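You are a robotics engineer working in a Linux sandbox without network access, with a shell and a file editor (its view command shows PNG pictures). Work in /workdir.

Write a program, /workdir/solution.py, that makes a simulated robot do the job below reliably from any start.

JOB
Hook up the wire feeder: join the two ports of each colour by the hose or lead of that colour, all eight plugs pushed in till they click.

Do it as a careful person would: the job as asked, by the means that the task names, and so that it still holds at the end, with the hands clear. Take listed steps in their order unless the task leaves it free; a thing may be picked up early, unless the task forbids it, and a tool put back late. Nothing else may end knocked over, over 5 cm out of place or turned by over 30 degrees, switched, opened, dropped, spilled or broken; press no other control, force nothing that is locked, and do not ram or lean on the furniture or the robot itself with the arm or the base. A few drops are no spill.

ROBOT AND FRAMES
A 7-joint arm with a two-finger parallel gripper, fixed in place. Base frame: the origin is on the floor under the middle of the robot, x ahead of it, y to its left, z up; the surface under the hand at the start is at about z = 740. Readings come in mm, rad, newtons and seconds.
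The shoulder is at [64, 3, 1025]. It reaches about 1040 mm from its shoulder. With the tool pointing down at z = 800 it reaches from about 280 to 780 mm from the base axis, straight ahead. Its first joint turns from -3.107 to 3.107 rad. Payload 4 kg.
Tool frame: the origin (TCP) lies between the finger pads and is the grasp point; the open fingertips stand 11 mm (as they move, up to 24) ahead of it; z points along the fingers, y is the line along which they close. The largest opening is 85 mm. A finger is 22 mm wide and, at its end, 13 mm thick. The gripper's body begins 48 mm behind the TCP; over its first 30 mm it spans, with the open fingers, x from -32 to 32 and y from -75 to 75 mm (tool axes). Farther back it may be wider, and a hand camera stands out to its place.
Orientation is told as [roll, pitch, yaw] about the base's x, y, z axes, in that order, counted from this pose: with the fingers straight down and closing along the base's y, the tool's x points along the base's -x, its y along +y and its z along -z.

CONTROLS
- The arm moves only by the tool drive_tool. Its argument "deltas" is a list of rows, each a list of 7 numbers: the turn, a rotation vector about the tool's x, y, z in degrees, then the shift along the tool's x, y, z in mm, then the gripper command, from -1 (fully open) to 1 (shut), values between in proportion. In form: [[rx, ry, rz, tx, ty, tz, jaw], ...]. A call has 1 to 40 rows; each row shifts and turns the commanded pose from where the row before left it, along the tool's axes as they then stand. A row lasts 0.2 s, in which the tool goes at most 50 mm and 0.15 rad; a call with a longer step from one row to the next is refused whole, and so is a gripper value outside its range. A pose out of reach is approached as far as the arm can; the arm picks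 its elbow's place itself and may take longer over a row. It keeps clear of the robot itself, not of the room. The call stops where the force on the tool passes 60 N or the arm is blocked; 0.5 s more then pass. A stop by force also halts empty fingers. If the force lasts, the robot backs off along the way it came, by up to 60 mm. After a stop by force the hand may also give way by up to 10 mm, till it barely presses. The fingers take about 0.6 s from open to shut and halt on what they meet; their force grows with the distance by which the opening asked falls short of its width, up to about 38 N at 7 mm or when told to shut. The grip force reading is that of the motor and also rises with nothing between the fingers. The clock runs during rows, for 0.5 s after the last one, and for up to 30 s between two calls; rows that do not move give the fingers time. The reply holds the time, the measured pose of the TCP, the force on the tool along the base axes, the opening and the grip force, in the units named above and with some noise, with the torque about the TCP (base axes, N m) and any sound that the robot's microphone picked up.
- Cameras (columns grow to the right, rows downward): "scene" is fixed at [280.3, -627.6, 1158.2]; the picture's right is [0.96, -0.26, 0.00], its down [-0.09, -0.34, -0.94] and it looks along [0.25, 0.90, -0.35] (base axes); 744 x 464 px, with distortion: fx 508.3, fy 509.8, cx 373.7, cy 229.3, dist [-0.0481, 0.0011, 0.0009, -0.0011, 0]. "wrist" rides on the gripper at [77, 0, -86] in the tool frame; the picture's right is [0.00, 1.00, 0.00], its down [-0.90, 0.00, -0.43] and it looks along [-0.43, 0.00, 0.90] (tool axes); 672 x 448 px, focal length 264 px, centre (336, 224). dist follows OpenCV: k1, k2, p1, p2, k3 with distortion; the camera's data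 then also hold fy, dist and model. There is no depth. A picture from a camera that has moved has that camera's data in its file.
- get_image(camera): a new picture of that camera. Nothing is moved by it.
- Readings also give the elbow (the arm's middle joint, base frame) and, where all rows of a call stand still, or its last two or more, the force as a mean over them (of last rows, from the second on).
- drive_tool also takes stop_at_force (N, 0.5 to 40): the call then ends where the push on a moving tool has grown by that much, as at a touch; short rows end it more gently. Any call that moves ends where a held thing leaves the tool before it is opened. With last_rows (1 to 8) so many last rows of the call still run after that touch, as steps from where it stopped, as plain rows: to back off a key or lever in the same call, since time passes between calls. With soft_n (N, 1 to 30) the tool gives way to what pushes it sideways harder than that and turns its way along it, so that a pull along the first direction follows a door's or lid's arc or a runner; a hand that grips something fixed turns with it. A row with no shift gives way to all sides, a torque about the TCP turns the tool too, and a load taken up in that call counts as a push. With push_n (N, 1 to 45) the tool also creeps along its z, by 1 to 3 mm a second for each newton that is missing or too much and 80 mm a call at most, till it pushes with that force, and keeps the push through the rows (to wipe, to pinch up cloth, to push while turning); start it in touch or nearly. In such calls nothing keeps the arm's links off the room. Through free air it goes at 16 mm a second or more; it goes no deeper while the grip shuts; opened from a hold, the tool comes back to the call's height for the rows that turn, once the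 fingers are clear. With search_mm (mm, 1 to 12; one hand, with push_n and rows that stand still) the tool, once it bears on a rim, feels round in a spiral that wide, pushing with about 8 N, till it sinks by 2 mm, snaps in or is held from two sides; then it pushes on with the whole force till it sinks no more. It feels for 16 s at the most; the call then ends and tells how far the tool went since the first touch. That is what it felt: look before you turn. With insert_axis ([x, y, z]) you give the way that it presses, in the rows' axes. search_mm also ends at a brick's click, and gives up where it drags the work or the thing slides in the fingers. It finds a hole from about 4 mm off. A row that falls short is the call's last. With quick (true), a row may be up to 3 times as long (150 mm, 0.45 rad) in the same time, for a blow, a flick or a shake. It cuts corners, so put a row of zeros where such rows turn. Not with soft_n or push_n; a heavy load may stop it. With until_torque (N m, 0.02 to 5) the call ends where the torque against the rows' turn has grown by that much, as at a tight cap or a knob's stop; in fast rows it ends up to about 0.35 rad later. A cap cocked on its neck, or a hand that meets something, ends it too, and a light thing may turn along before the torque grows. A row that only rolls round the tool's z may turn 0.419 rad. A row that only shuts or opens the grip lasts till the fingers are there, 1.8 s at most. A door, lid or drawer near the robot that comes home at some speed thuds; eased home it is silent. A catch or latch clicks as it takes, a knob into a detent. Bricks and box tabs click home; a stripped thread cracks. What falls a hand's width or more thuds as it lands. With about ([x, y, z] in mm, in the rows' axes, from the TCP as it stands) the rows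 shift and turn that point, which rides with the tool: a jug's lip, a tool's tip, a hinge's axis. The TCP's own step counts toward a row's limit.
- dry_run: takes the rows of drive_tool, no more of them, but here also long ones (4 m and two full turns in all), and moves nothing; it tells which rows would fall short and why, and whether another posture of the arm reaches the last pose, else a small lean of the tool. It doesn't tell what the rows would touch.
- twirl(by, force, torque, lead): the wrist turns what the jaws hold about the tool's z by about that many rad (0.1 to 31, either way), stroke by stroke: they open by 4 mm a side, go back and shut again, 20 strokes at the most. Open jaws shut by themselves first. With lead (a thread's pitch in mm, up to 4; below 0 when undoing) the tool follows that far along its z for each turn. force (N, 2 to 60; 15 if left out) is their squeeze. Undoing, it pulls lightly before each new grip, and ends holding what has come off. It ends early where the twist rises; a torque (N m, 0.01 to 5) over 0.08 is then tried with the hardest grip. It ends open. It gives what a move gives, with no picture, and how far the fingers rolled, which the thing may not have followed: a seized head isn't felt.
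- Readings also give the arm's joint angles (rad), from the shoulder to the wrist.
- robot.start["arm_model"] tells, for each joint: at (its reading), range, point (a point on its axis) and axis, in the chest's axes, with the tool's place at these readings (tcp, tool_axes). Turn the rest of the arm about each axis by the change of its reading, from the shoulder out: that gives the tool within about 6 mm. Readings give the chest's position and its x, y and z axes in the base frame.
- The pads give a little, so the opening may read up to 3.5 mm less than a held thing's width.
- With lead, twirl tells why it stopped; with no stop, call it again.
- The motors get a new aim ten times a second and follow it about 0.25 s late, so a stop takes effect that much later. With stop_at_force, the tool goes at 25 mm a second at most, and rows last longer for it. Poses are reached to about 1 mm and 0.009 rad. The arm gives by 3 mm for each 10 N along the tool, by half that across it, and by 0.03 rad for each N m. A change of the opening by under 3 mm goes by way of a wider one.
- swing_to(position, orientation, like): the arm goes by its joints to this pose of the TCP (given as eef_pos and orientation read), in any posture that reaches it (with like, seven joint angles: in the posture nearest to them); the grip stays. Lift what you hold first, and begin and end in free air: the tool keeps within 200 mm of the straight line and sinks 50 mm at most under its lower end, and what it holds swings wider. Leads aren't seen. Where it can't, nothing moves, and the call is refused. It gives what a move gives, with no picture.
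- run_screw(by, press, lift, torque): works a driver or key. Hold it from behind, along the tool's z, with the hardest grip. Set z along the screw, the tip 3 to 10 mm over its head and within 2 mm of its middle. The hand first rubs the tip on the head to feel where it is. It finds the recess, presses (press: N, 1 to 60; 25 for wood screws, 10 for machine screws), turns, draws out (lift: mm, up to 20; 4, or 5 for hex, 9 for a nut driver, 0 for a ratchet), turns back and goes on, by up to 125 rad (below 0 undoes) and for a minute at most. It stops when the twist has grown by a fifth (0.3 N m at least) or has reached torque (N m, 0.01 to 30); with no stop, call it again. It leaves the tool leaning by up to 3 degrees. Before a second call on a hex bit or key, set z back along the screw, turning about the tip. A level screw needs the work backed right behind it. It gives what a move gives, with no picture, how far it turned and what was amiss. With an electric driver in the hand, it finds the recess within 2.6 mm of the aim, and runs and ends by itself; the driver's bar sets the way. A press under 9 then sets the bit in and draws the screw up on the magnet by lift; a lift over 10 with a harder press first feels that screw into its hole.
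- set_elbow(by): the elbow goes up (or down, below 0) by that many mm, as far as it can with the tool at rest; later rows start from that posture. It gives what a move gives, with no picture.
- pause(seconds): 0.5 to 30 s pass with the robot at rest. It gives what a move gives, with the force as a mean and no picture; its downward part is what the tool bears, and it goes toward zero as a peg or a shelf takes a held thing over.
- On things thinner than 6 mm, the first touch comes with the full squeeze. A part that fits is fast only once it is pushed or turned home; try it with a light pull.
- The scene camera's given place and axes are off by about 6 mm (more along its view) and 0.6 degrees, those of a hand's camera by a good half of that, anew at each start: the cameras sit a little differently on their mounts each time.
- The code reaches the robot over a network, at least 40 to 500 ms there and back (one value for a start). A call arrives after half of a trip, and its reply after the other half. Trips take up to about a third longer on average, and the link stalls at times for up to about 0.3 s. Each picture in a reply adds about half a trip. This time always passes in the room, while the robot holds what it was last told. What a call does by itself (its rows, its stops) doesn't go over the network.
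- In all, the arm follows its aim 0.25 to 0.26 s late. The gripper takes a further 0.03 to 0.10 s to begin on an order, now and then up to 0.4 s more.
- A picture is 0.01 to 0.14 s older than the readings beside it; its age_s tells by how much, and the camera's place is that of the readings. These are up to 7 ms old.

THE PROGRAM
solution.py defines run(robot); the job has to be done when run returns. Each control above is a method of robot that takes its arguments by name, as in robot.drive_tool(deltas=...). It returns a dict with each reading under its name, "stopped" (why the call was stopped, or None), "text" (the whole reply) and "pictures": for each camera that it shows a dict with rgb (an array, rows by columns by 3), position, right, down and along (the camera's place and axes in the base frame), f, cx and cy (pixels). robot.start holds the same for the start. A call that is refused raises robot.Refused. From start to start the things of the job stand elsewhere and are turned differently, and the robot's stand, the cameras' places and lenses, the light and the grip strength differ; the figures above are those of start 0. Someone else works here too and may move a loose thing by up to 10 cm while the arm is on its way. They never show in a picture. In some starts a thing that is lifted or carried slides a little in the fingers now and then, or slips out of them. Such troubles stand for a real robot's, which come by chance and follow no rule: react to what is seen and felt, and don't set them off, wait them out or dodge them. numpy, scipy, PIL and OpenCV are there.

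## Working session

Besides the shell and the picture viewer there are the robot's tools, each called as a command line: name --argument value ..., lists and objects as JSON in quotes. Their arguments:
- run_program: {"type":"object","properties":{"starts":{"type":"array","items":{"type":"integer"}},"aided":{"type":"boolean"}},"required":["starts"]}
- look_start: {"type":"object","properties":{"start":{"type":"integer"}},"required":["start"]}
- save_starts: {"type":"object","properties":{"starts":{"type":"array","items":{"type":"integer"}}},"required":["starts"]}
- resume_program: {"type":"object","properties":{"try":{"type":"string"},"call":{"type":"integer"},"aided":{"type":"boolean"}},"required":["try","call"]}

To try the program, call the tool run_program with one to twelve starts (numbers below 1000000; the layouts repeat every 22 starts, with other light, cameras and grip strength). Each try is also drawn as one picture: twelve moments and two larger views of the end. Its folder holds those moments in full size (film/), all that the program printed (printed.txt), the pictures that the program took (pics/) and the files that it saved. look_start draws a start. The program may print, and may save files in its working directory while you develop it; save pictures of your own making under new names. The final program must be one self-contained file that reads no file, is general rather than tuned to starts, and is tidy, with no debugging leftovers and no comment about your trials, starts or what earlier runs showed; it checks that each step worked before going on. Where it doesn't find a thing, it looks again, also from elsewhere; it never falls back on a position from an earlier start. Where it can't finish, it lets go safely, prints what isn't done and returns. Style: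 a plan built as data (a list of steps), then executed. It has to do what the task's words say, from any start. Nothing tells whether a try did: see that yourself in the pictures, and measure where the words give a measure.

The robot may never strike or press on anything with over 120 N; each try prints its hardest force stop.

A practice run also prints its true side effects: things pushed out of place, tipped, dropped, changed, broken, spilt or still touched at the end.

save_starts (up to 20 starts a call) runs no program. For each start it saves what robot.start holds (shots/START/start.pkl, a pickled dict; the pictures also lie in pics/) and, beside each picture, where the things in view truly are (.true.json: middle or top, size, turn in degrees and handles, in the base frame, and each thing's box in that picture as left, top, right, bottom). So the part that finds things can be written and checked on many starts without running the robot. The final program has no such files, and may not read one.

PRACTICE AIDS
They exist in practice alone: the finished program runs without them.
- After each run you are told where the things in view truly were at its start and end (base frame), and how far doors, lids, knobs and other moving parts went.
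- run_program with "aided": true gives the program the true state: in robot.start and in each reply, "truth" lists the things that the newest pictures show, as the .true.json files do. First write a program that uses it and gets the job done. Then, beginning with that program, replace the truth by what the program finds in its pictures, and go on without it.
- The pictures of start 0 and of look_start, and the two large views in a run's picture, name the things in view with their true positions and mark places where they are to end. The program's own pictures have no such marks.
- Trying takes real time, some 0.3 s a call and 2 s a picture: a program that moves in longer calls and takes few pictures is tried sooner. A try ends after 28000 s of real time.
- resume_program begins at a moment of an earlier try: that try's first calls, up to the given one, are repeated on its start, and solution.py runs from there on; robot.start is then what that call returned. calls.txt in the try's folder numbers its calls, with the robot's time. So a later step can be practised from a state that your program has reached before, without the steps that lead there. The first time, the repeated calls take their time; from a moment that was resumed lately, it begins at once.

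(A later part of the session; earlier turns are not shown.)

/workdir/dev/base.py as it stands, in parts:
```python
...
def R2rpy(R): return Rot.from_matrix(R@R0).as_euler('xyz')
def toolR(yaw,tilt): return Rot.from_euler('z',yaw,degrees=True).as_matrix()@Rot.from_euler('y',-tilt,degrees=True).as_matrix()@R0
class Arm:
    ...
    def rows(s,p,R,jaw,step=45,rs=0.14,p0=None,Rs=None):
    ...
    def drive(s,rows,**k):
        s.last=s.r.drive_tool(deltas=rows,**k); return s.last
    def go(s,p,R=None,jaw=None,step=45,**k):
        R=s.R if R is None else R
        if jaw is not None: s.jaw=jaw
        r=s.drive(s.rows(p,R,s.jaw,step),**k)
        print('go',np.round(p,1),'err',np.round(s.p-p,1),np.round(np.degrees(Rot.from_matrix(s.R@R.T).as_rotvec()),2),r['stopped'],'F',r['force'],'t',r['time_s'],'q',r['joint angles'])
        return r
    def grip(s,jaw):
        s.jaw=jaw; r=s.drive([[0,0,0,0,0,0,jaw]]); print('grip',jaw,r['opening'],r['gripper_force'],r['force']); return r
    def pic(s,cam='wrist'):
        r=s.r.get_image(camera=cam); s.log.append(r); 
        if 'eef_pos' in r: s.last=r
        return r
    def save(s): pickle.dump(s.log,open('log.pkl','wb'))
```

View /workdir/v/a.png

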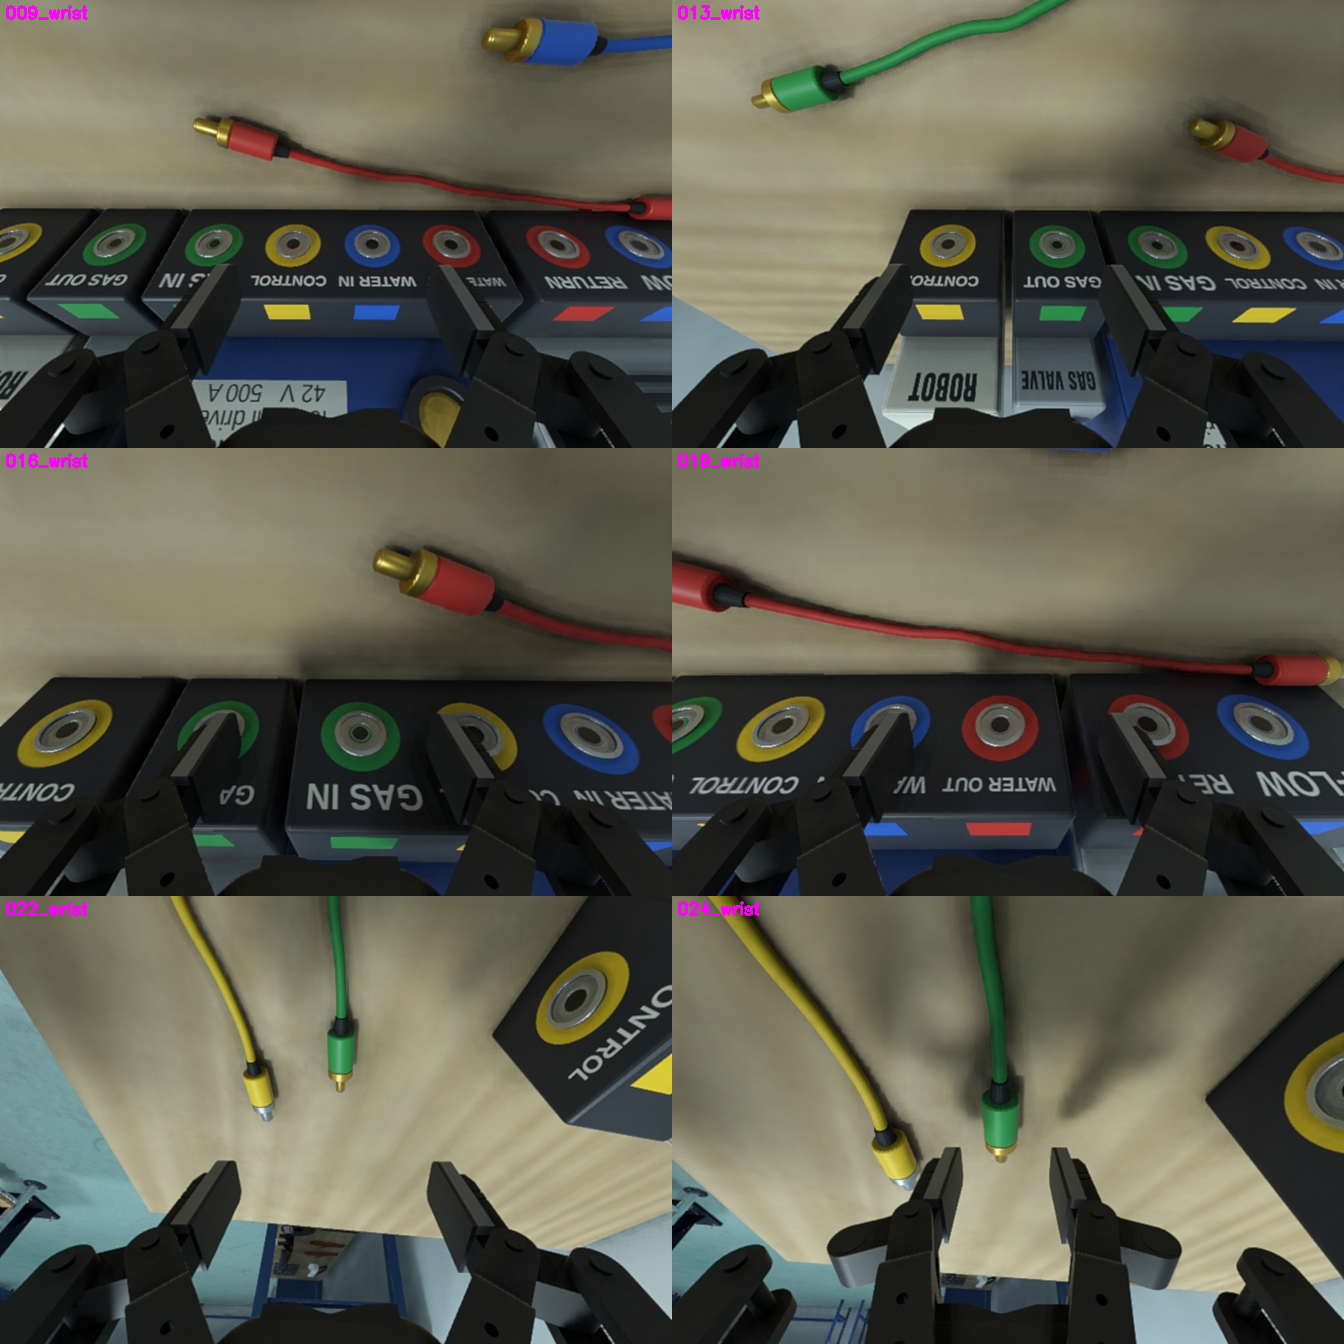

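```bash
cd /workdir; cat > dev/tri.py <<'E'
import pickle,numpy as np,cv2
L=pickle.load(open('runs/004_start0/log.pkl','rb'))
W=[r['pictures']['wrist'] for r in L if 'wrist' in r['pictures']]
names=[2,5,7,9,11,13,16,19,22,24,26]
W=dict(zip(names,W))
print(L[0]['text'])
def ray(c,u,v):
    d=c['along']+c['right']*(u-c['cx'])/c['f']+c['down']*(v-c['cy'])/c['f']; return c['position'],d/np.linalg.norm(d)
def tri(obs):
    A=np.zeros((3,3));b=np.zeros(3)
    for k,u,v in obs:
        o,d=ray(W[k],u,v); M=np.eye(3)-np.outer(d,d);A+=M;b+=M@o
    x=np.linalg.solve(A,b)
    return np.round(x,1),[round(float(np.linalg.norm(np.cross(x-ray(W[k],u,v)[0],ray(W[k],u,v)[1]))),2) for k,u,v in obs]
print('y0',tri([(9,9,241),(13,947-672,244),(16,67,731-448),(22,577,1000-896)]))
print('g0',tri([(9,115,243),(13,1057-672,244)]))
print('g1',tri([(9,213,243),(13,1158-672,244),(16,360,733-448)]))
print('y1',tri([(9,293,243),(13,1237-672,244),(19,783-672,726-448)]))
print('b0',tri([(9,371,243),(13,1318-672,245),(16,589,735-448)]))
print('r0',tri([(9,452,243),(19,1000-672,724-448)]))
print('r1',tri([(9,556,243),(19,1147-672,724-448)]))
print('b1',tri([(9,636,243),(19,1261-672,724-448)]))
print('tag b0',tri([(9,377,312),(19,880-672,828-448)]))
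print('tag y1',tri([(9,287,312),(13,1263-672,315)]))
print('tag r0',tri([(9,583,313),(19,1140-672,828-448)]))
print('corner',tri([(13,911-672,209),(16,54,678-448),(22,493,1035-896),(24,1205-672,1098-896)]))
from PIL import Image
im=W[16]['rgb']
a=cv2.resize(im[230:340,300:420],None,fx=6,fy=6,interpolation=cv2.INTER_CUBIC)
b=cv2.resize(im[75:185,360:530],None,fx=6,fy=6,interpolation=cv2.INTER_CUBIC)
Image.fromarray(np.hstack([a,b])).save('v/a.png')
E
python3 dev/tri.py
```

```text
taken
y0 (array([648.6, -39.1, 780.4]), [2.26, 2.54, 0.8, 3.47])
g0 (array([648.9,  39. , 779.6]), [0.19, 0.19])
g1 (array([647.4, 111.7, 781.1]), [0.44, 0.18, 0.61])
y1 (array([648.6, 170.1, 779.8]), [0.31, 0.14, 0.31])
b0 (array([647.5, 226.8, 781.5]), [0.74, 0.07, 0.8])
r0 (array([646.2, 285.5, 781.7]), [0.02, 0.02])
r1 (array([647. , 362. , 781.5]), [0.47, 0.47])
b1 (array([646.3, 420. , 782.3]), [0.87, 0.87])
tag b0 (array([669. , 229.1, 823.3]), [0.06, 0.06])
tag y1 (array([664.7, 169.2, 825.8]), [0.47, 0.47])
tag r0 (array([642. , 340.3, 834.1]), [3.22, 3.22])
corner (array([649.7, -75.9, 743.2]), [2.58, 1.09, 2.4, 1.15])
```

View /workdir/v/a.png

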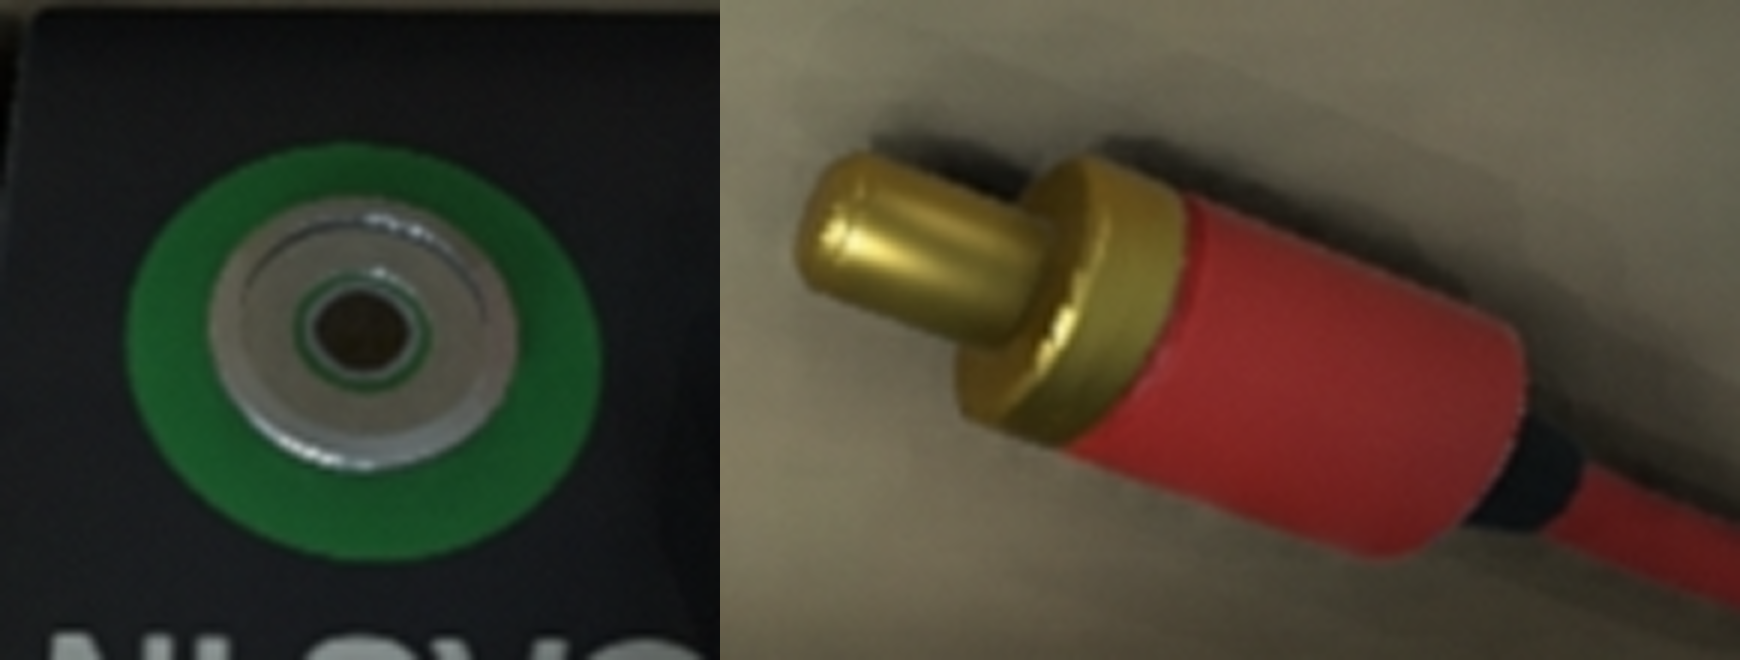

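```bash
cd /workdir; cat > dev/kin.py <<'E'
import pickle,numpy as np
from scipy.spatial.transform import Rotation as Rot
from scipy.optimize import least_squares
exec(open('dev/base.py').read())
d=pickle.load(open('shots/0/start.pkl','rb')); m=d['arm_model']; ch=np.array(d['chest position'])
at=np.array(m['at']);P=np.array(m['point']);A=np.array(m['axis']);A/=np.linalg.norm(A,axis=1)[:,None];rg=np.array(m['range'])
def fk(q):
    R=np.eye(3);t=np.zeros(3);pts=[]
    for i in range(7):
        pts.append(R@P[i]+t+ch)
        Ri=Rot.from_rotvec(A[i]*(q[i]-at[i])).as_matrix()
        t=t+R@(P[i]-Ri@P[i]);R=R@Ri
    return R@m['tcp']+t+ch,R@np.array(m['tool_axes']).T,np.array(pts)
def ik(p,R,q0,w=.5):
    def f(q):
        a,b,_=fk(q); return np.r_[a-p,300*Rot.from_matrix(b@R.T).as_rotvec(),w*(q-q0)]
    r=least_squares(f,np.clip(q0,rg[:,0]+.01,rg[:,1]-.01),bounds=(rg[:,0],rg[:,1])); return r.x,np.linalg.norm(r.fun[:6])
if __name__=='__main__':
    for s in [1,2,11]:
        e=pickle.load(open(f'shots/{s}/start.pkl','rb')); print(fk(np.array(e['joint angles']))[0],e['eef_pos'])
    np.set_printoptions(precision=2,suppress=True,linewidth=200)
    for name,q0 in [('A',[-.3,.7,-1.0,1.4,.7-np.pi,-1.4,-.6]),('B',[1.0,.7,1.0,1.4,np.pi-.7,-1.4,.6])]:
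      print(name)
      for p in [(500,200,950),(620,420,795),(620,-40,795),(400,150,765),(590,620,765),(600,-280,765),(780,0,765),(150,460,765)]:
        for yaw in [-90,0,90]:
            q=np.array(q0);az=np.arctan2(p[1],p[0]-60);q[0]+=az-.4;q[6]+=np.radians(yaw)-az+.4
            q,e=ik(np.array(p),toolR(yaw,15),q); print(p,yaw,q,round(e,1),fk(q)[2][3])
E
python3 dev/kin.py
```

```text
[ 272.68202294  370.30478947 1071.12869544] [273.3, 369.8, 1070.7]
[ 523.00012144 -161.57748783 1031.35075776] [522.9, -161.6, 1031.2]
[ 459.73949391   20.65212537 1049.71595796] [459.7, 20.2, 1049.8]
A
(500, 200, 950) -90 [ 0.1   0.75 -0.88  1.37 -2.42 -1.51 -2.61] 0.0 [ 343.9    21.06 1334.7 ]
(500, 200, 950) 0 [-0.15  0.55 -0.98  1.76 -2.37 -0.98 -1.13] 0.0 [ 270.94  -40.17 1386.73]
(500, 200, 950) 90 [-0.39  0.72 -1.13  1.61 -2.65 -1.06  0.78] 0.0 [ 310.64 -112.64 1343.56]
(620, 420, 795) -90 [ 0.73  1.46  0.11  0.03 -3.05 -1.79 -2.26] 13.5 [ 375.06  275.02 1070.91]
(620, 420, 795) 0 [ 0.43  1.15 -0.75  1.02 -2.16 -1.1  -1.21] 0.0 [ 409.55  154.58 1200.79]
(620, 420, 795) 90 [ 0.24  1.24 -0.93  0.91 -2.41 -1.11  0.67] 0.0 [ 446.23   88.1  1166.68]
(620, -40, 795) -90 [-0.31  1.01 -0.75  1.39 -2.17 -1.19 -2.26] 0.0 [ 395.7  -113.78 1251.55]
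(620, -40, 795) 0 [-0.55  0.9  -0.78  1.7  -2.12 -0.68 -0.74] 0.0 [ 335.22 -177.76 1288.86]
(620, -40, 795) 90 [-0.65  1.11 -0.95  1.33 -2.49 -1.07  1.3 ] 0.0 [ 353.25 -233.98 1215.43]
(400, 150, 765) -90 [ 0.09  0.87 -0.76  1.96 -2.16 -0.97 -3.05] 0.0 [ 378.8    21.92 1298.56]
(400, 150, 765) 0 [-0.24  1.05 -1.2   2.32 -1.47 -1.07 -2.07] 0.0 [ 410.08  -95.97 1237.74]
(400, 150, 765) 90 [-0.32  0.8  -0.75  2.17 -2.34 -0.36  0.57] 0.0 [ 341.08 -101.01 1321.21]
(590, 620, 765) -90 [ 0.92  1.5   0.07  0.03 -3.05 -1.57 -2.47] 100.9 [ 316.81  331.94 1054.77]
(590, 620, 765) 0 [ 0.94  1.51  0.12  0.03 -3.05 -1.39 -0.95] 22.4 [ 310.77  336.81 1051.33]
(590, 620, 765) 90 [ 0.83  1.54 -3.05  0.03 -0.26 -1.41  0.75] 15.5 [ 357.8   297.37 1039.23]
(600, -280, 765) -90 [-0.71  1.08 -0.72  1.34 -2.09 -1.07 -1.88] 0.0 [ 335.43 -245.05 1227.66]
(600, -280, 765) 0 [-0.98  1.06 -0.82  1.49 -2.24 -0.72 -0.11] 0.0 [ 257.43 -306.43 1235.07]
(600, -280, 765) 90 [-0.9   1.27 -0.92  0.96 -2.49 -1.31  1.8 ] 0.0 [ 301.82 -318.92 1154.84]
(780, 0, 765) -90 [ 0.03  1.43 -0.7   0.31 -2.19 -1.54 -1.81] 0.0 [ 475.75    5.08 1089.32]
(780, 0, 765) 0 [-0.3   1.21 -0.79  1.02 -2.21 -0.95 -0.48] 0.0 [ 432.91 -121.52 1177.18]
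(780, 0, 765) 90 [-0.21  1.45 -0.95  0.31 -2.46 -1.5   1.55] 0.0 [ 466.26  -95.5  1078.61]
(150, 460, 765) -90 [ 1.36  0.9  -0.07  1.47 -3.03 -1.04 -3.05] 0.0 [ 132.41  320.26 1287.98]
(150, 460, 765) 0 [ 1.08  0.93 -0.76  1.79 -2.03 -0.99 -2.44] 0.0 [ 223.96  291.58 1280.12]
(150, 460, 765) 90 [ 0.72  0.95 -0.96  2.03 -1.7  -0.67 -1.03] 0.0 [ 321.27  218.2  1272.22]
B
(500, 200, 950) -90 [ 1.2   0.87  1.29  1.42  2.57 -1.44 -1.53] 0.0 [ 188.98  300.06 1290.31]
(500, 200, 950) 0 [ 1.36  0.68  1.38  1.81  2.37 -1.01  0.25] 0.0 [ 127.76  261.1  1347.95]
(500, 200, 950) 90 [ 0.94  0.64  1.11  1.66  2.28 -1.31  1.95] 0.0 [ 217.1   201.76 1359.09]
(620, 420, 795) -90 [ 0.77  1.47  2.2   0.03  1.15 -1.83 -2.27] 13.2 [ 372.05  280.21 1061.72]
(620, 420, 795) 0 [ 1.11  1.2   1.04  1.06  2.23 -1.08 -0.25] 0.0 [ 243.78  348.75 1172.17]
(620, 420, 795) 90 [ 0.85  1.17  0.84  0.95  2.07 -1.26  1.49] 0.0 [ 323.47  286.84 1184.13]
(620, -40, 795) -90 [ 0.61  1.13  1.14  1.43  2.33 -1.1  -1.03] 0.0 [ 378.87  212.52 1198.76]
(620, -40, 795) 0 [ 0.49  0.94  0.98  1.74  1.95 -0.84  1.02] 0.0 [ 365.84  154.95 1268.81]
(620, -40, 795) 90 [ 0.23  1.04  0.89  1.37  2.12 -1.31  2.42] 0.0 [ 416.96   74.22 1234.89]
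(400, 150, 765) -90 [ 1.3   1.02  1.14  2.01  2.26 -0.9  -1.28] 0.0 [ 166.1   346.54 1238.82]
(400, 150, 765) 0 [ 1.35  1.04  1.31  2.37  1.53 -0.87  1.04] 0.0 [ 150.93  354.37 1232.96]
(400, 150, 765) 90 [ 0.89  0.88  1.02  2.21  1.79 -1.01  2.64] 0.0 [ 273.03  248.08 1289.73]
(590, 620, 765) -90 [ 0.96  1.51  2.42  0.03  0.89 -1.62 -2.48] 100.5 [ 313.12  335.91 1044.42]
(590, 620, 765) 0 [ 0.98  1.52  2.29  0.03  1.07 -1.44 -0.96] 22.1 [ 306.8   340.71 1041.61]
(590, 620, 765) 90 [ 0.83  1.52  2.2   0.03  0.76 -1.42  0.77] 15.5 [ 353.95  300.9  1042.61]
(600, -280, 765) -90 [ 0.15  1.18  1.08  1.38  2.24 -0.99 -0.61] 0.0 [ 448.08   49.88 1179.7 ]
(600, -280, 765) 0 [-0.07  1.04  0.89  1.53  1.93 -0.95  1.38] 0.0 [ 424.35  -32.53 1232.78]
(600, -280, 765) 90 [-0.27  1.2   0.85  1.    2.16 -1.46  2.61] 0.0 [ 438.19 -112.66 1170.88]
(780, 0, 765) -90 [ 0.25  1.42  1.03  0.35  2.39 -1.52 -1.53] 0.0 [ 466.35   93.84 1080.9 ]
(780, 0, 765) 0 [ 0.36  1.21  0.92  1.06  2.1  -1.02  0.53] 0.0 [ 433.44  130.17 1168.56]
(780, 0, 765) 90 [-0.    1.4   0.78  0.35  2.12 -1.56  1.83] 0.0 [ 475.17   -8.44 1092.65]
(150, 460, 765) -90 [ 1.92  1.11  1.02  1.5   2.34 -1.29 -2.34] 0.0 [ -63.85  358.98 1206.39]
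(150, 460, 765) 0 [ 2.2   1.07  1.13  1.83  2.2  -0.85 -0.71] 0.0 [-152.66  304.67 1222.7 ]
(150, 460, 765) 90 [ 2.02  0.94  1.06  2.07  1.66 -0.85  1.52] 0.0 [ -81.08  314.19 1266.82]
```

```bash
cd /workdir; cat > dev/e2.py <<'E'
def run(robot):
    a=Arm(robot)
    def show(t): print(t,a.p,a.last['orientation'],a.last['time_s'],a.last['joint angles'],a.last['elbow'])
    for like in ([-0.15,0.6,-1.0,1.76,-2.37,-0.98,-1.13],[1.2,0.68,1.1,1.81,2.37,-1.01,0.25]):
        a.last=robot.swing_to(position=[480,200,1020],orientation=[float(x) for x in R2rpy(toolR(0,10))],like=like); print(a.last['text'][:100]); show('swing')
        for i in range(2): a.drive([[0]*6+[-1]]); show('still')
        for i in range(3): a.drive([[0,0,0,0,45,0,-1]]*2); show('y')
        a.last=robot.pause(seconds=1); show('pause')
        a.drive([[0,0,0,0,-45,0,-1]]*6); show('back')
        for i in range(3): a.last=robot.pause(seconds=.5); show('pause')
        for p,yaw in [((600,420,860),0),((600,-40,860),0),((400,150,820),-90),((400,150,820),90),((400,-200,820),-90),((400,-200,820),-150),((400,0,820),0),((400,500,820),90),((400,500,820),150),((400,500,820),0),((200,450,820),135),((400,200,820),-45),((400,200,820),135),((480,200,1020),0)]:
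            if abs((yaw-np.degrees(R2rpy(a.R)[2])))>170: a.go((a.p+p)/2,toolR((yaw+np.degrees(R2rpy(a.R)[2]))/2,10))
            a.go(p,toolR(yaw,10))
E
cat dev/base.py dev/e2.py > solution.py
```

```text
(no output)
```

run_program --starts '[0]'

```text
start 0: the program ran to its end; ended at 180 s after 58 calls; force stops 0; side effects: none; picture: runs/005_start0/film.png
truly, at the start (base frame, mm): red water hose middle [627.0, 301.0, 744.0]; red hose plug middle [643.0, 462.0, 749.0], turned -1.0 degrees; red hose plug middle [585.0, 144.0, 749.0], turned 160.0 degrees; blue water hose middle [542.0, 497.0, 744.0]; blue hose plug middle [587.0, 685.0, 749.0], turned -8.0 degrees; blue hose plug middle [533.0, 305.0, 749.0], turned 177.0 degrees; green gas hose middle [515.0, 43.0, 744.0]; green hose plug middle [483.0, 203.0, 749.0], turned 13.0 degrees; green hose plug middle [556.0, -114.0, 749.0], turned -167.0 degrees; yellow control lead middle [442.0, 26.0, 744.0]; yellow plug middle [413.0, 216.0, 749.0], turned 13.0 degrees; yellow plug middle [503.0, -158.0, 749.0], turned -167.0 degrees
truly, at the end (base frame, mm): red water hose middle [627.0, 301.0, 744.0]; red hose plug middle [643.0, 462.0, 749.0], turned -1.0 degrees; red hose plug middle [585.0, 144.0, 749.0], turned 160.0 degrees; blue water hose middle [542.0, 497.0, 744.0]; blue hose plug middle [587.0, 685.0, 749.0], turned -8.0 degrees; blue hose plug middle [533.0, 305.0, 749.0], turned 177.0 degrees; green gas hose middle [515.0, 43.0, 744.0]; green hose plug middle [483.0, 203.0, 749.0], turned 13.0 degrees; green hose plug middle [556.0, -114.0, 749.0], turned -167.0 degrees; yellow control lead middle [442.0, 26.0, 744.0]; yellow plug middle [413.0, 216.0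, 749.0], turned 13.0 degrees; yellow plug middle [503.0, -158.0, 749.0], turned -167.0 degrees
.0 q [1.061, 1.103, 1.004, 0.96, 2.334, -1.267, -0.302]
go [600 -40 860] err [-3.7  4.3  3.8] [-0.   -0.2  -0.29] None F [0.0, -0.1, 0.4] t 127.5 q [0.494, 0.773, 0.953, 1.676, 2.299, -0.939, 0.749]
go [400 150 820] err [ 1.9 -4.2 -1.1] [-0.03  0.   -0.01] None F [1.0, -0.1, -0.4] t 131.3 q [1.351, 1.04, 1.435, 2.026, 2.173, -1.147, -1.068]
go [401.  147.9 819.4] err [-0.8  1.3  0.8] [-0.11  0.2  -0.01] None F [0.0, -0.1, 0.3] t 134.3 q [1.216, 0.637, 1.047, 2.248, 2.15, -0.592, 0.543]
go [400 150 820] err [-0.7 -1.2  0.2] [ 0.2  -0.11  0.28] None F [0.1, 0.0, 0.5] t 137.3 q [0.665, 0.52, 0.538, 2.152, 2.372, -0.646, 2.035]
go [399.6 -25.6 820.1] err [ 1.2  1.8 -0.3] [ 0.23 -0.08 -0.28] None F [0.6, 0.1, -0.2] t 140.3 q [0.606, 0.531, 0.941, 2.358, 2.049, -0.527, 1.21]
go [ 400 -200  820] err [-2.8 -1.4  0.8] [-0.08  0.17  0.07] None F [0.0, -0.3, 0.4] t 143.2 q [0.419, 0.915, 1.346, 2.11, 2.103, -0.911, -0.094]
go [ 400 -200  820] err [1.7 1.6 0.5] [-0.13 -0.11 -0.09] None F [0.1, -0.2, 0.1] t 145.4 q [0.387, 1.141, 1.508, 1.93, 2.121, -1.293, -1.169]
go [400   0 820] err [-0.9 -1.3  0.3] [-0.11 -0.08  0.27] None F [-0.1, 0.8, -0.3] t 149.8 q [0.726, 0.546, 1.0, 2.367, 2.033, -0.541, 1.161]
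go [400 500 820] err [2.7 0.3 0.9] [-0.09 -0.23 -0.03] None F [0.2, -0.1, -0.5] t 152.8 q [1.26, 0.892, 0.649, 1.393, 2.388, -0.969, 1.162]
go [400 500 820] err [ 0.5  0.5 -0.7] [0.1  0.17 0.  ] None F [0.1, -1.0, -0.2] t 154.9 q [1.065, 0.946, 0.389, 1.161, 2.611, -1.171, 2.03]
go [400 500 820] err [-0.6 -0.1 -1.4] [ 0.17 -0.03  0.14] None F [0.2, 0.0, -0.4] t 159.3 q [1.553, 1.072, 1.087, 1.351, 2.267, -1.112, -0.452]
go [200 450 820] err [-1.5  1.5  1.1] [-0.26 -0.02 -0.15] None F [0.3, 0.4, 0.1] t 163.3 q [1.452, 0.653, 0.426, 1.819, 2.515, -0.763, 1.709]
go [299.2 325.8 820.6] err [0.6 0.1 0.4] [ 0.14  0.1  -0.3 ] None F [0.9, -0.3, 0.9] t 166.4 q [1.574, 0.606, 0.871, 2.159, 2.22, -0.569, 0.731]
go [400 200 820] err [ 0.7 -1.  -0.7] [0.06 0.06 0.08] None F [0.7, -0.7, -0.7] t 169.5 q [1.466, 0.92, 1.312, 2.061, 2.176, -0.929, -0.454]
go [400.4 199.5 819.6] err [ 0.5 -0.1 -0.4] [ 0.06 -0.38  0.13] None F [-0.1, -0.1, 0.1] t 172.6 q [1.047, 0.562, 0.768, 2.19, 2.187, -0.553, 1.229]
go [400 200 820] err [-0.2  0.2  0.9] [-0.06  0.18 -0.1 ] None F [0.6, 0.2, -0.5] t 175.6 q [0.696, 0.592, 0.415, 1.951, 2.594, -0.803, 2.436]
go [ 480  200 1020] err [ 0.1  0.4 -0.2] [-0.11 -0.2  -0.13] None F [0.0, -0.2, 0.2] t 179.5 q [1.346, 0.515, 1.306, 1.644, 2.632, -1.199, 0.03]
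```

```bash
cd /workdir; cat $(ls -d runs/*/ | tail -1)printed.txt | cut -c1-220
```

```text
time_s: 19.8
eef_pos: [480.0, 199.4, 1020.5]
orientation: [0.002, -0.178, 0.002]
force: [0.6, 0.0, 0
swing [ 480.   199.4 1020.5] [0.002, -0.178, 0.002] 19.8 [-0.208, 0.485, -1.072, 1.597, -2.555, -1.216, -0.967] [245.8, -48.1, 1403.9]
still [ 480.1  200.2 1020.2] [0.002, -0.178, 0.002] 20.6 [-0.204, 0.487, -1.07, 1.595, -2.553, -1.218, -0.969] [247.7, -48.3, 1398.5]
still [ 480.1  200.2 1020.2] [0.002, -0.178, 0.002] 21.3 [-0.204, 0.487, -1.07, 1.595, -2.553, -1.218, -0.969] [247.7, -48.3, 1398.5]
y [ 480.1  287.4 1022.5] [-0.002, -0.173, -0.001] 22.3 [0.089, 0.579, -0.986, 1.422, -2.499, -1.318, -1.119] [287.0, 11.3, 1380.4]
y [ 480.7  377.9 1022. ] [-0.002, -0.173, -0.001] 23.3 [0.358, 0.702, -0.911, 1.187, -2.442, -1.428, -1.204] [316.3, 87.5, 1348.4]
y [ 478.1  467.  1020.6] [-0.002, -0.173, -0.001] 24.3 [0.607, 0.846, -0.845, 0.871, -2.384, -1.56, -1.215] [320.9, 170.8, 1308.8]
pause [ 477.5  467.3 1021.8] [0.002, -0.175, 0.0] 25.8 [0.604, 0.843, -0.846, 0.876, -2.386, -1.555, -1.216] [321.9, 172.3, 1306.7]
back [ 479.2  202.6 1020.4] [0.002, -0.175, 0.0] 28.4 [-0.201, 0.494, -1.079, 1.588, -2.55, -1.227, -0.979] [247.6, -47.2, 1397.1]
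pause [ 479.2  202.8 1020.6] [0.002, -0.175, 0.0] 29.4 [-0.201, 0.492, -1.079, 1.59, -2.55, -1.227, -0.981] [247.6, -47.2, 1397.1]
pause [ 479.2  202.8 1020.6] [0.002, -0.175, 0.0] 30.5 [-0.201, 0.494, -1.079, 1.59, -2.55, -1.227, -0.981] [247.6, -47.2, 1397.1]
pause [ 479.2  202.8 1020.6] [0.002, -0.175, 0.0] 31.6 [-0.201, 0.494, -1.079, 1.59, -2.55, -1.227, -0.981] [247.6, -47.2, 1397.1]
go [600 420 860] err [ 1.4 -6.4 -1.6] [-0.17  0.03 -0.03] None F [0.2, 0.5, -0.1] t 34.3 q [0.428, 1.077, -0.784, 0.935, -2.29, -1.267, -1.093]
go [600 -40 860] err [0.1 3.  1. ] [ 0.06 -0.03  0.01] None F [-0.1, 0.4, 0.2] t 37.3 q [-0.613, 0.84, -0.939, 1.618, -2.283, -0.932, -0.599]
go [400 150 820] err [-1.5  0.8 -1.1] [ 0.09 -0.23  0.03] None F [0.0, -0.7, -0.7] t 41.0 q [0.206, 0.606, -0.476, 1.99, -2.555, -0.796, -2.648]
go [399.2 150.4 819.4] err [ 1.8  0.  -0.4] [-0.4   0.09 -0.06] None F [-1.0, 0.4, 0.5] t 44.0 q [-0.094, 0.6, -0.798, 2.203, -2.096, -0.607, -1.494]
go [400 150 820] err [0.  0.2 1.1] [0.2  0.11 0.2 ] None F [-0.4, 0.6, 0.8] t 47.0 q [-0.52, 0.951, -1.293, 2.105, -2.075, -0.887, 0.225]
go [400.  -24.9 820.6] err [-2.8 -0.5 -0.1] [ 0.17  0.09 -0.46] None F [-0.2, -0.8, 0.0] t 50.0 q [-0.747, 0.569, -0.883, 2.321, -2.058, -0.49, -1.009]
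go [ 400 -200  820] err [ 2.1  1.5 -2.1] [-0.03 -0.11  0.35] None F [-0.5, -0.5, 0.9] t 52.9 q [-0.744, 0.571, -0.468, 2.066, -2.398, -0.627, -1.845]
go [ 400 -200  820] err [ 1.2 -1.4  1.7] [-0.18 -0.14 -0.08] None F [-1.3, 0.5, 0.2] t 55.1 q [-0.607, 0.607, -0.264, 1.892, -2.74, -0.81, -2.541]
go [400   0 820] err [-2.1  1.3 -0.4] [0.17 0.2  0.26] None F [1.1, 0.2, 0.2] t 59.5 q [-0.648, 0.565, -0.871, 2.323, -2.046, -0.494, -1.098]
go [400 500 820] err [-0.4 -0.2 -2. ] [-0.49 -0.11  0.05] None F [0.0, 0.1, -0.1] t 62.5 q [0.414, 1.147, -1.155, 1.356, -2.086, -1.129, -0.037]
go [400 500 820] err [ 2.3 -0.6  1.8] [0.4  0.13 0.06] None F [-0.6, -0.3, -1.0] t 64.8 q [0.424, 1.3, -1.354, 1.129, -2.068, -1.414, 1.127]
go [400 500 820] err [ 0.6  0.3 -0.1] [-0.11  0.09 -0.42] None F [-1.3, -0.3, 0.4] t 69.1 q [0.677, 1.002, -0.784, 1.293, -2.232, -1.131, -1.616]
go [200 450 820] err [ 0.9 -0.6 -1.9] [-0.14 -0.3   0.37] None F [0.5, 0.1, -0.6] t 73.1 q [0.464, 1.121, -1.33, 1.792, -2.019, -1.094, 0.241]
go [300.4 324.7 819. ] err [ 0.2 -2.1  2. ] [ 0.22 -0.22 -0.33] None F [-1.4, -0.3, 0.2] t 76.1 q [0.257, 0.744, -1.023, 2.128, -1.983, -0.742, -1.26]
go [400 200 820] err [ 0.   2.7 -1.7] [ 0.11  0.5  -0.2 ] None F [0.4, -0.2, 0.6] t 79.0 q [0.208, 0.648, -0.658, 2.007, -2.318, -0.785, -2.201]
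go [400.  201.4 819.2] err [-0.5 -0.2  0.6] [-0.42 -0.3   0.48] None F [0.3, 0.1, 1.4] t 82.0 q [-0.215, 0.763, -1.061, 2.143, -2.009, -0.707, -0.796]
go [400 200 820] err [-0.1  0.3  0.3] [-0.06  0.1  -0.05] None F [0.0, 0.8, 0.0] t 85.0 q [-0.351, 1.145, -1.419, 1.918, -2.077, -1.189, 0.916]
go [ 480  200 1020] err [ 0.7 -2.6  0.3] [ 0.17 -0.2  -0.37] None F [0.3, 0.3, 1.3] t 89.0 q [-0.211, 0.482, -1.065, 1.597, -2.56, -1.213, -0.965]
time_s: 107.8
eef_pos: [480.6, 200.6, 1020.0]
orientation: [0.003, -0.173, 0.002]
force: [-0.3, -0.2
swing [ 480.6  200.6 1020. ] [0.003, -0.173, 0.002] 107.8 [1.335, 0.515, 1.3, 1.641, 2.628, -1.206, 0.037] [120.3, 205.1, 1386.6]
still [ 480.6  200.6 1019.9] [0.003, -0.173, 0.002] 108.6 [1.335, 0.515, 1.3, 1.641, 2.628, -1.206, 0.037] [120.3, 205.1, 1386.6]
still [ 480.6  200.6 1020. ] [0.003, -0.173, 0.002] 109.4 [1.335, 0.515, 1.3, 1.641, 2.628, -1.206, 0.037] [120.3, 205.1, 1386.6]
y [ 480.6  285.8 1019.3] [0.003, -0.171, 0.002] 111.1 [1.374, 0.62, 1.246, 1.484, 2.571, -1.286, -0.12] [118.1, 240.3, 1363.4]
y [ 477.9  378.  1019.9] [0.001, -0.171, 0.0] 112.2 [1.374, 0.742, 1.189, 1.25, 2.513, -1.4, -0.3] [126.2, 279.7, 1330.5]
y [ 483.8  472.1 1020.6] [0.003, -0.171, 0.002] 114.0 [1.288, 0.89, 1.122, 0.88, 2.436, -1.562, -0.504] [161.1, 316.4, 1286.2]
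pause [ 483.9  472.1 1020.5] [0.003, -0.171, 0.002] 115.5 [1.288, 0.89, 1.122, 0.878, 2.436, -1.562, -0.504] [161.1, 316.4, 1286.2]
back [ 478.3  200.  1018.8] [0.003, -0.171, 0.002] 118.1 [1.339, 0.508, 1.293, 1.648, 2.635, -1.197, 0.03] [116.6, 201.1, 1390.3]
pause [ 478.2  200.1 1018.8] [0.003, -0.171, 0.002] 119.1 [1.339, 0.508, 1.293, 1.649, 2.635, -1.197, 0.03] [116.6, 201.1, 1390.3]
pause [ 478.2  200.1 1018.8] [0.003, -0.171, 0.002] 120.2 [1.339, 0.508, 1.293, 1.649, 2.635, -1.197, 0.03] [116.6, 201.1, 1390.3]
pause [ 478.2  200.1 1018.7] [0.003, -0.171, 0.002] 121.2 [1.339, 0.508, 1.293, 1.649, 2.635, -1.197, 0.03] [116.6, 201.1, 1390.3]
go [600 420 860] err [ 3.2 -2.4 -2.4] [-0.23 -0.08  0.07] None F [-0.8, 0.6, -0.2] t 124.0 q [1.061, 1.103, 1.004, 0.96, 2.334, -1.267, -0.302]
go [600 -40 860] err [-3.7  4.3  3.8] [-0.   -0.2  -0.29] None F [0.0, -0.1, 0.4] t 127.5 q [0.494, 0.773, 0.953, 1.676, 2.299, -0.939, 0.749]
go [400 150 820] err [ 1.9 -4.2 -1.1] [-0.03  0.   -0.01] None F [1.0, -0.1, -0.4] t 131.3 q [1.351, 1.04, 1.435, 2.026, 2.173, -1.147, -1.068]
go [401.  147.9 819.4] err [-0.8  1.3  0.8] [-0.11  0.2  -0.01] None F [0.0, -0.1, 0.3] t 134.3 q [1.216, 0.637, 1.047, 2.248, 2.15, -0.592, 0.543]
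go [400 150 820] err [-0.7 -1.2  0.2] [ 0.2  -0.11  0.28] None F [0.1, 0.0, 0.5] t 137.3 q [0.665, 0.52, 0.538, 2.152, 2.372, -0.646, 2.035]
go [399.6 -25.6 820.1] err [ 1.2  1.8 -0.3] [ 0.23 -0.08 -0.28] None F [0.6, 0.1, -0.2] t 140.3 q [0.606, 0.531, 0.941, 2.358, 2.049, -0.527, 1.21]
go [ 400 -200  820] err [-2.8 -1.4  0.8] [-0.08  0.17  0.07] None F [0.0, -0.3, 0.4] t 143.2 q [0.419, 0.915, 1.346, 2.11, 2.103, -0.911, -0.094]
go [ 400 -200  820] err [1.7 1.6 0.5] [-0.13 -0.11 -0.09] None F [0.1, -0.2, 0.1] t 145.4 q [0.387, 1.141, 1.508, 1.93, 2.121, -1.293, -1.169]
go [400   0 820] err [-0.9 -1.3  0.3] [-0.11 -0.08  0.27] None F [-0.1, 0.8, -0.3] t 149.8 q [0.726, 0.546, 1.0, 2.367, 2.033, -0.541, 1.161]
go [400 500 820] err [2.7 0.3 0.9] [-0.09 -0.23 -0.03] None F [0.2, -0.1, -0.5] t 152.8 q [1.26, 0.892, 0.649, 1.393, 2.388, -0.969, 1.162]
go [400 500 820] err [ 0.5  0.5 -0.7] [0.1  0.17 0.  ] None F [0.1, -1.0, -0.2] t 154.9 q [1.065, 0.946, 0.389, 1.161, 2.611, -1.171, 2.03]
go [400 500 820] err [-0.6 -0.1 -1.4] [ 0.17 -0.03  0.14] None F [0.2, 0.0, -0.4] t 159.3 q [1.553, 1.072, 1.087, 1.351, 2.267, -1.112, -0.452]
go [200 450 820] err [-1.5  1.5  1.1] [-0.26 -0.02 -0.15] None F [0.3, 0.4, 0.1] t 163.3 q [1.452, 0.653, 0.426, 1.819, 2.515, -0.763, 1.709]
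go [299.2 325.8 820.6] err [0.6 0.1 0.4] [ 0.14  0.1  -0.3 ] None F [0.9, -0.3, 0.9] t 166.4 q [1.574, 0.606, 0.871, 2.159, 2.22, -0.569, 0.731]
go [400 200 820] err [ 0.7 -1.  -0.7] [0.06 0.06 0.08] None F [0.7, -0.7, -0.7] t 169.5 q [1.466, 0.92, 1.312, 2.061, 2.176, -0.929, -0.454]
go [400.4 199.5 819.6] err [ 0.5 -0.1 -0.4] [ 0.06 -0.38  0.13] None F [-0.1, -0.1, 0.1] t 172.6 q [1.047, 0.562, 0.768, 2.19, 2.187, -0.553, 1.229]
go [400 200 820] err [-0.2  0.2  0.9] [-0.06  0.18 -0.1 ] None F [0.6, 0.2, -0.5] t 175.6 q [0.696, 0.592, 0.415, 1.951, 2.594, -0.803, 2.436]
go [ 480  200 1020] err [ 0.1  0.4 -0.2] [-0.11 -0.2  -0.13] None F [0.0, -0.2, 0.2] t 179.5 q [1.346, 0.515, 1.306, 1.644, 2.632, -1.199, 0.03]
```

```bash
cd /workdir; cat >> dev/base.py <<'E'
def fine(a,p,R,tol=.4,n=5,step=20):
    for i in range(n):
        a.drive(a.rows(p,R,a.jaw,step)+[[0]*6+[a.jaw]])
        e=a.p-p; er=np.degrees(Rot.from_matrix(a.R@R.T).as_rotvec())
        print('  fine',i,np.round(e,1),np.round(er,2),a.last['force'],a.last['stopped'])
        if np.linalg.norm(e)<tol and np.linalg.norm(er)<.3: break
def tr(a,col):
    print('   truth',[(t['centre'],t['yaw'],t['tilt']) for t in a.log[-1]['truth'] if t['name'].startswith(col) and 'plug' in t['name']])
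def txt(r): print('   ',' | '.join(l for l in r['text'].split('\n') if not l.startswith(('chest','joint','elbow'))))
def jaw(mm): return 1-2*mm/85
E
cat > dev/e3.py <<'E'
def run(robot):
    a=Arm(robot)
    a.go([420,100,1100],toolR(0,10))
    a.last=robot.swing_to(position=[420,100,1100],orientation=[float(x) for x in R2rpy(toolR(0,10))],like=[-0.35,0.4,-1.0,1.6,-2.5,-1.2,-1.0])
    a.pic()
    R=toolR(-77,10); c=np.array([556,-114,749.]); d=-R[:,0]*[1,1,0]; d/=np.linalg.norm(d)
    g=c-16*R[:,2]
    a.go(g+[0,0,60],R,jaw=jaw(40)); fine(a,g+[0,0,30],R); a.pic(); print(a.last['opening'])
    r=a.drive(a.rows(g+[0,0,-8],R,a.jaw,10),stop_at_force=3); txt(r)
    r=a.drive([[0,0,0,0,0,-4,a.jaw]]); txt(r)
    a.pic()
    txt(a.grip(1)); a.pic(); tr(a,'green')
    a.go(a.p+[0,0,60],step=20); a.pic(); tr(a,'green')
    a.go([560,39,860],toolR(0,10),step=30); a.pic(); a.pic('scene'); tr(a,'green')
    R=toolR(0,10)
    fine(a,np.array([600,39,780])-16*R[:,2],R); a.pic(); a.pic('scene'); tr(a,'green')
    for i in range(8):
        r=a.drive(a.rows(a.p+[5,0,0],a.R,a.jaw,5),stop_at_force=8); txt(r)
        if r['stopped']: break
    a.pic(); tr(a,'green')
    r=robot.drive_tool(deltas=[[0]*6+[1]]*3,push_n=20,search_mm=4,insert_axis=[float(x) for x in a.R.T@[1,0,0]]); a.last=r; txt(r)
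    a.pic(); a.pic('scene'); tr(a,'green')
    a.save()
E
cat dev/base.py dev/e3.py > solution.py
```

```text
(no output)
```

run_program --starts '[0]' --aided true

```text
start 0: the program ran to its end; ended at 47 s after 37 calls; force stops 0; side effects: hu green lead b is still touched; picture: runs/006_start0/film.png
truly, at the start (base frame, mm): red water hose middle [627.0, 301.0, 744.0]; red hose plug middle [643.0, 462.0, 749.0], turned -1.0 degrees; red hose plug middle [585.0, 144.0, 749.0], turned 160.0 degrees; blue water hose middle [542.0, 497.0, 744.0]; blue hose plug middle [587.0, 685.0, 749.0], turned -8.0 degrees; blue hose plug middle [533.0, 305.0, 749.0], turned 177.0 degrees; green gas hose middle [515.0, 43.0, 744.0]; green hose plug middle [483.0, 203.0, 749.0], turned 13.0 degrees; green hose plug middle [556.0, -114.0, 749.0], turned -167.0 degrees; yellow control lead middle [442.0, 26.0, 744.0]; yellow plug middle [413.0, 216.0, 749.0], turned 13.0 degrees; yellow plug middle [503.0, -158.0, 749.0], turned -167.0 degrees
truly, at the end (base frame, mm): red water hose middle [627.0, 301.0, 744.0]; red hose plug middle [643.0, 462.0, 749.0], turned -1.0 degrees; red hose plug middle [585.0, 144.0, 749.0], turned 160.0 degrees; blue water hose middle [542.0, 497.0, 744.0]; blue hose plug middle [587.0, 685.0, 749.0], turned -8.0 degrees; blue hose plug middle [533.0, 305.0, 749.0], turned 177.0 degrees; green gas hose middle [503.0, 104.0, 759.0]; green hose plug middle [416.0, 236.0, 749.0], turned 25.0 degrees; green hose plug middle [637.0, 40.0, 781.0], turned -90.0 degrees; yellow control lead middle [441.0, 26.0, 744.0]; yellow plug middle [404.0, 216.0, 749.0], turned 17.0 degrees; yellow plug middle [503.0,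 -158.0, 749.0], turned -167.0 degrees
.0], -167.0, 90)]
go [560  39 860] err [-1.3  0.   4. ] [ 0.28 -0.2   0.22] None F [-1.1, -0.4, -0.3] t 31.2 q [-0.471, 0.731, -0.883, 1.766, -2.323, -0.841, -0.773]
   truth [([422.0, 238.0, 749.0], -1.0, 88), ([562.0, 40.0, 845.0], -90.0, 90)]
  fine 0 [-0.5  0.2 -3.2] [-0.11  0.2  -0.31] [0.3, -0.3, -1.3] None
  fine 1 [-0.6 -0.2  1.1] [-0.11  0.2   0.09] [0.3, -0.4, -0.9] None
  fine 2 [ 1.6  1.3 -0.5] [-0.22 -0.37  0.19] [0.5, -1.0, 0.0] None
  fine 3 [ 0.3 -0.7 -0.6] [-0.11  0.09  0.09] [0.3, 0.7, -0.3] None
  fine 4 [-0.6 -0.5  0.3] [ 0.39 -0.03 -0.33] [-0.3, -0.1, -0.5] None
   truth [([419.0, 240.0, 749.0], 5.0, 90), ([599.0, 39.0, 777.0], -91.0, 90)]
    time_s: 37.9 | eef_pos: [602.2, 38.5, 795.7] | orientation: [0.007, -0.175, -0.007] | force: [-0.9, -0.3, -1.5] | ft_torque: [0.01, -0.01, 0.01] | opening: 17.9 | gripper_force: 37.4
    time_s: 38.7 | eef_pos: [607.9, 39.2, 796.0] | orientation: [0.007, -0.175, -0.007] | force: [0.0, -1.5, -0.4] | ft_torque: [0.04, 0.07, 0.05] | opening: 17.9 | gripper_force: 38.0
    time_s: 39.5 | eef_pos: [612.3, 39.4, 796.2] | orientation: [0.007, -0.175, -0.007] | force: [0.2, -0.6, -0.1] | ft_torque: [-0.02, 0.01, -0.01] | opening: 17.9 | gripper_force: 37.5
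    time_s: 40.2 | eef_pos: [617.1, 39.5, 796.2] | orientation: [0.007, -0.175, -0.007] | force: [0.3, 0.3, -0.4] | ft_torque: [0.0, -0.04, -0.01] | opening: 17.9 | gripper_force: 37.4
    time_s: 41.0 | eef_pos: [619.7, 39.5, 795.4] | orientation: [0.007, -0.173, -0.007] | force: [-2.0, -1.3, -0.3] | ft_torque: [-0.01, 0.05, 0.0] | opening: 17.9 | gripper_force: 38.0
    time_s: 42.1 | eef_pos: [619.8, 39.8, 795.9] | orientation: [0.004, -0.169, -0.007] | force: [-1.5, 1.1, -0.8] | ft_torque: [0.03, 0.01, -0.01] | opening: 17.9 | gripper_force: 38.4 | stopped in row 1: the force on the tool changed by as much as was asked; the commanded pose now lies on the row's line, as far along as the tool got
   truth [([415.0, 240.0, 749.0], 19.0, 90), ([623.0, 40.0, 777.0], -91.0, 90)]
    time_s: 46.8 | eef_pos: [635.0, 40.3, 799.4] | orientation: [0.0, -0.147, -0.002] | force: [-2.0, 0.5, -0.6] | mean force: [-7.41, -0.38, 0.68] | ft_torque: [0.01, -0.03, 0.03] | opening: 17.9 | gripper_force: 37.8 | the tool went since the first touch: [15.0, 0.6, 3.3] | heard: snap | stopped in row 3: it sank and bears again, or is held from two sides; the commanded pose is now the measured one
   truth [([416.0, 236.0, 749.0], 25.0, 90), ([637.0, 40.0, 781.0], -90.0, 88)]
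```

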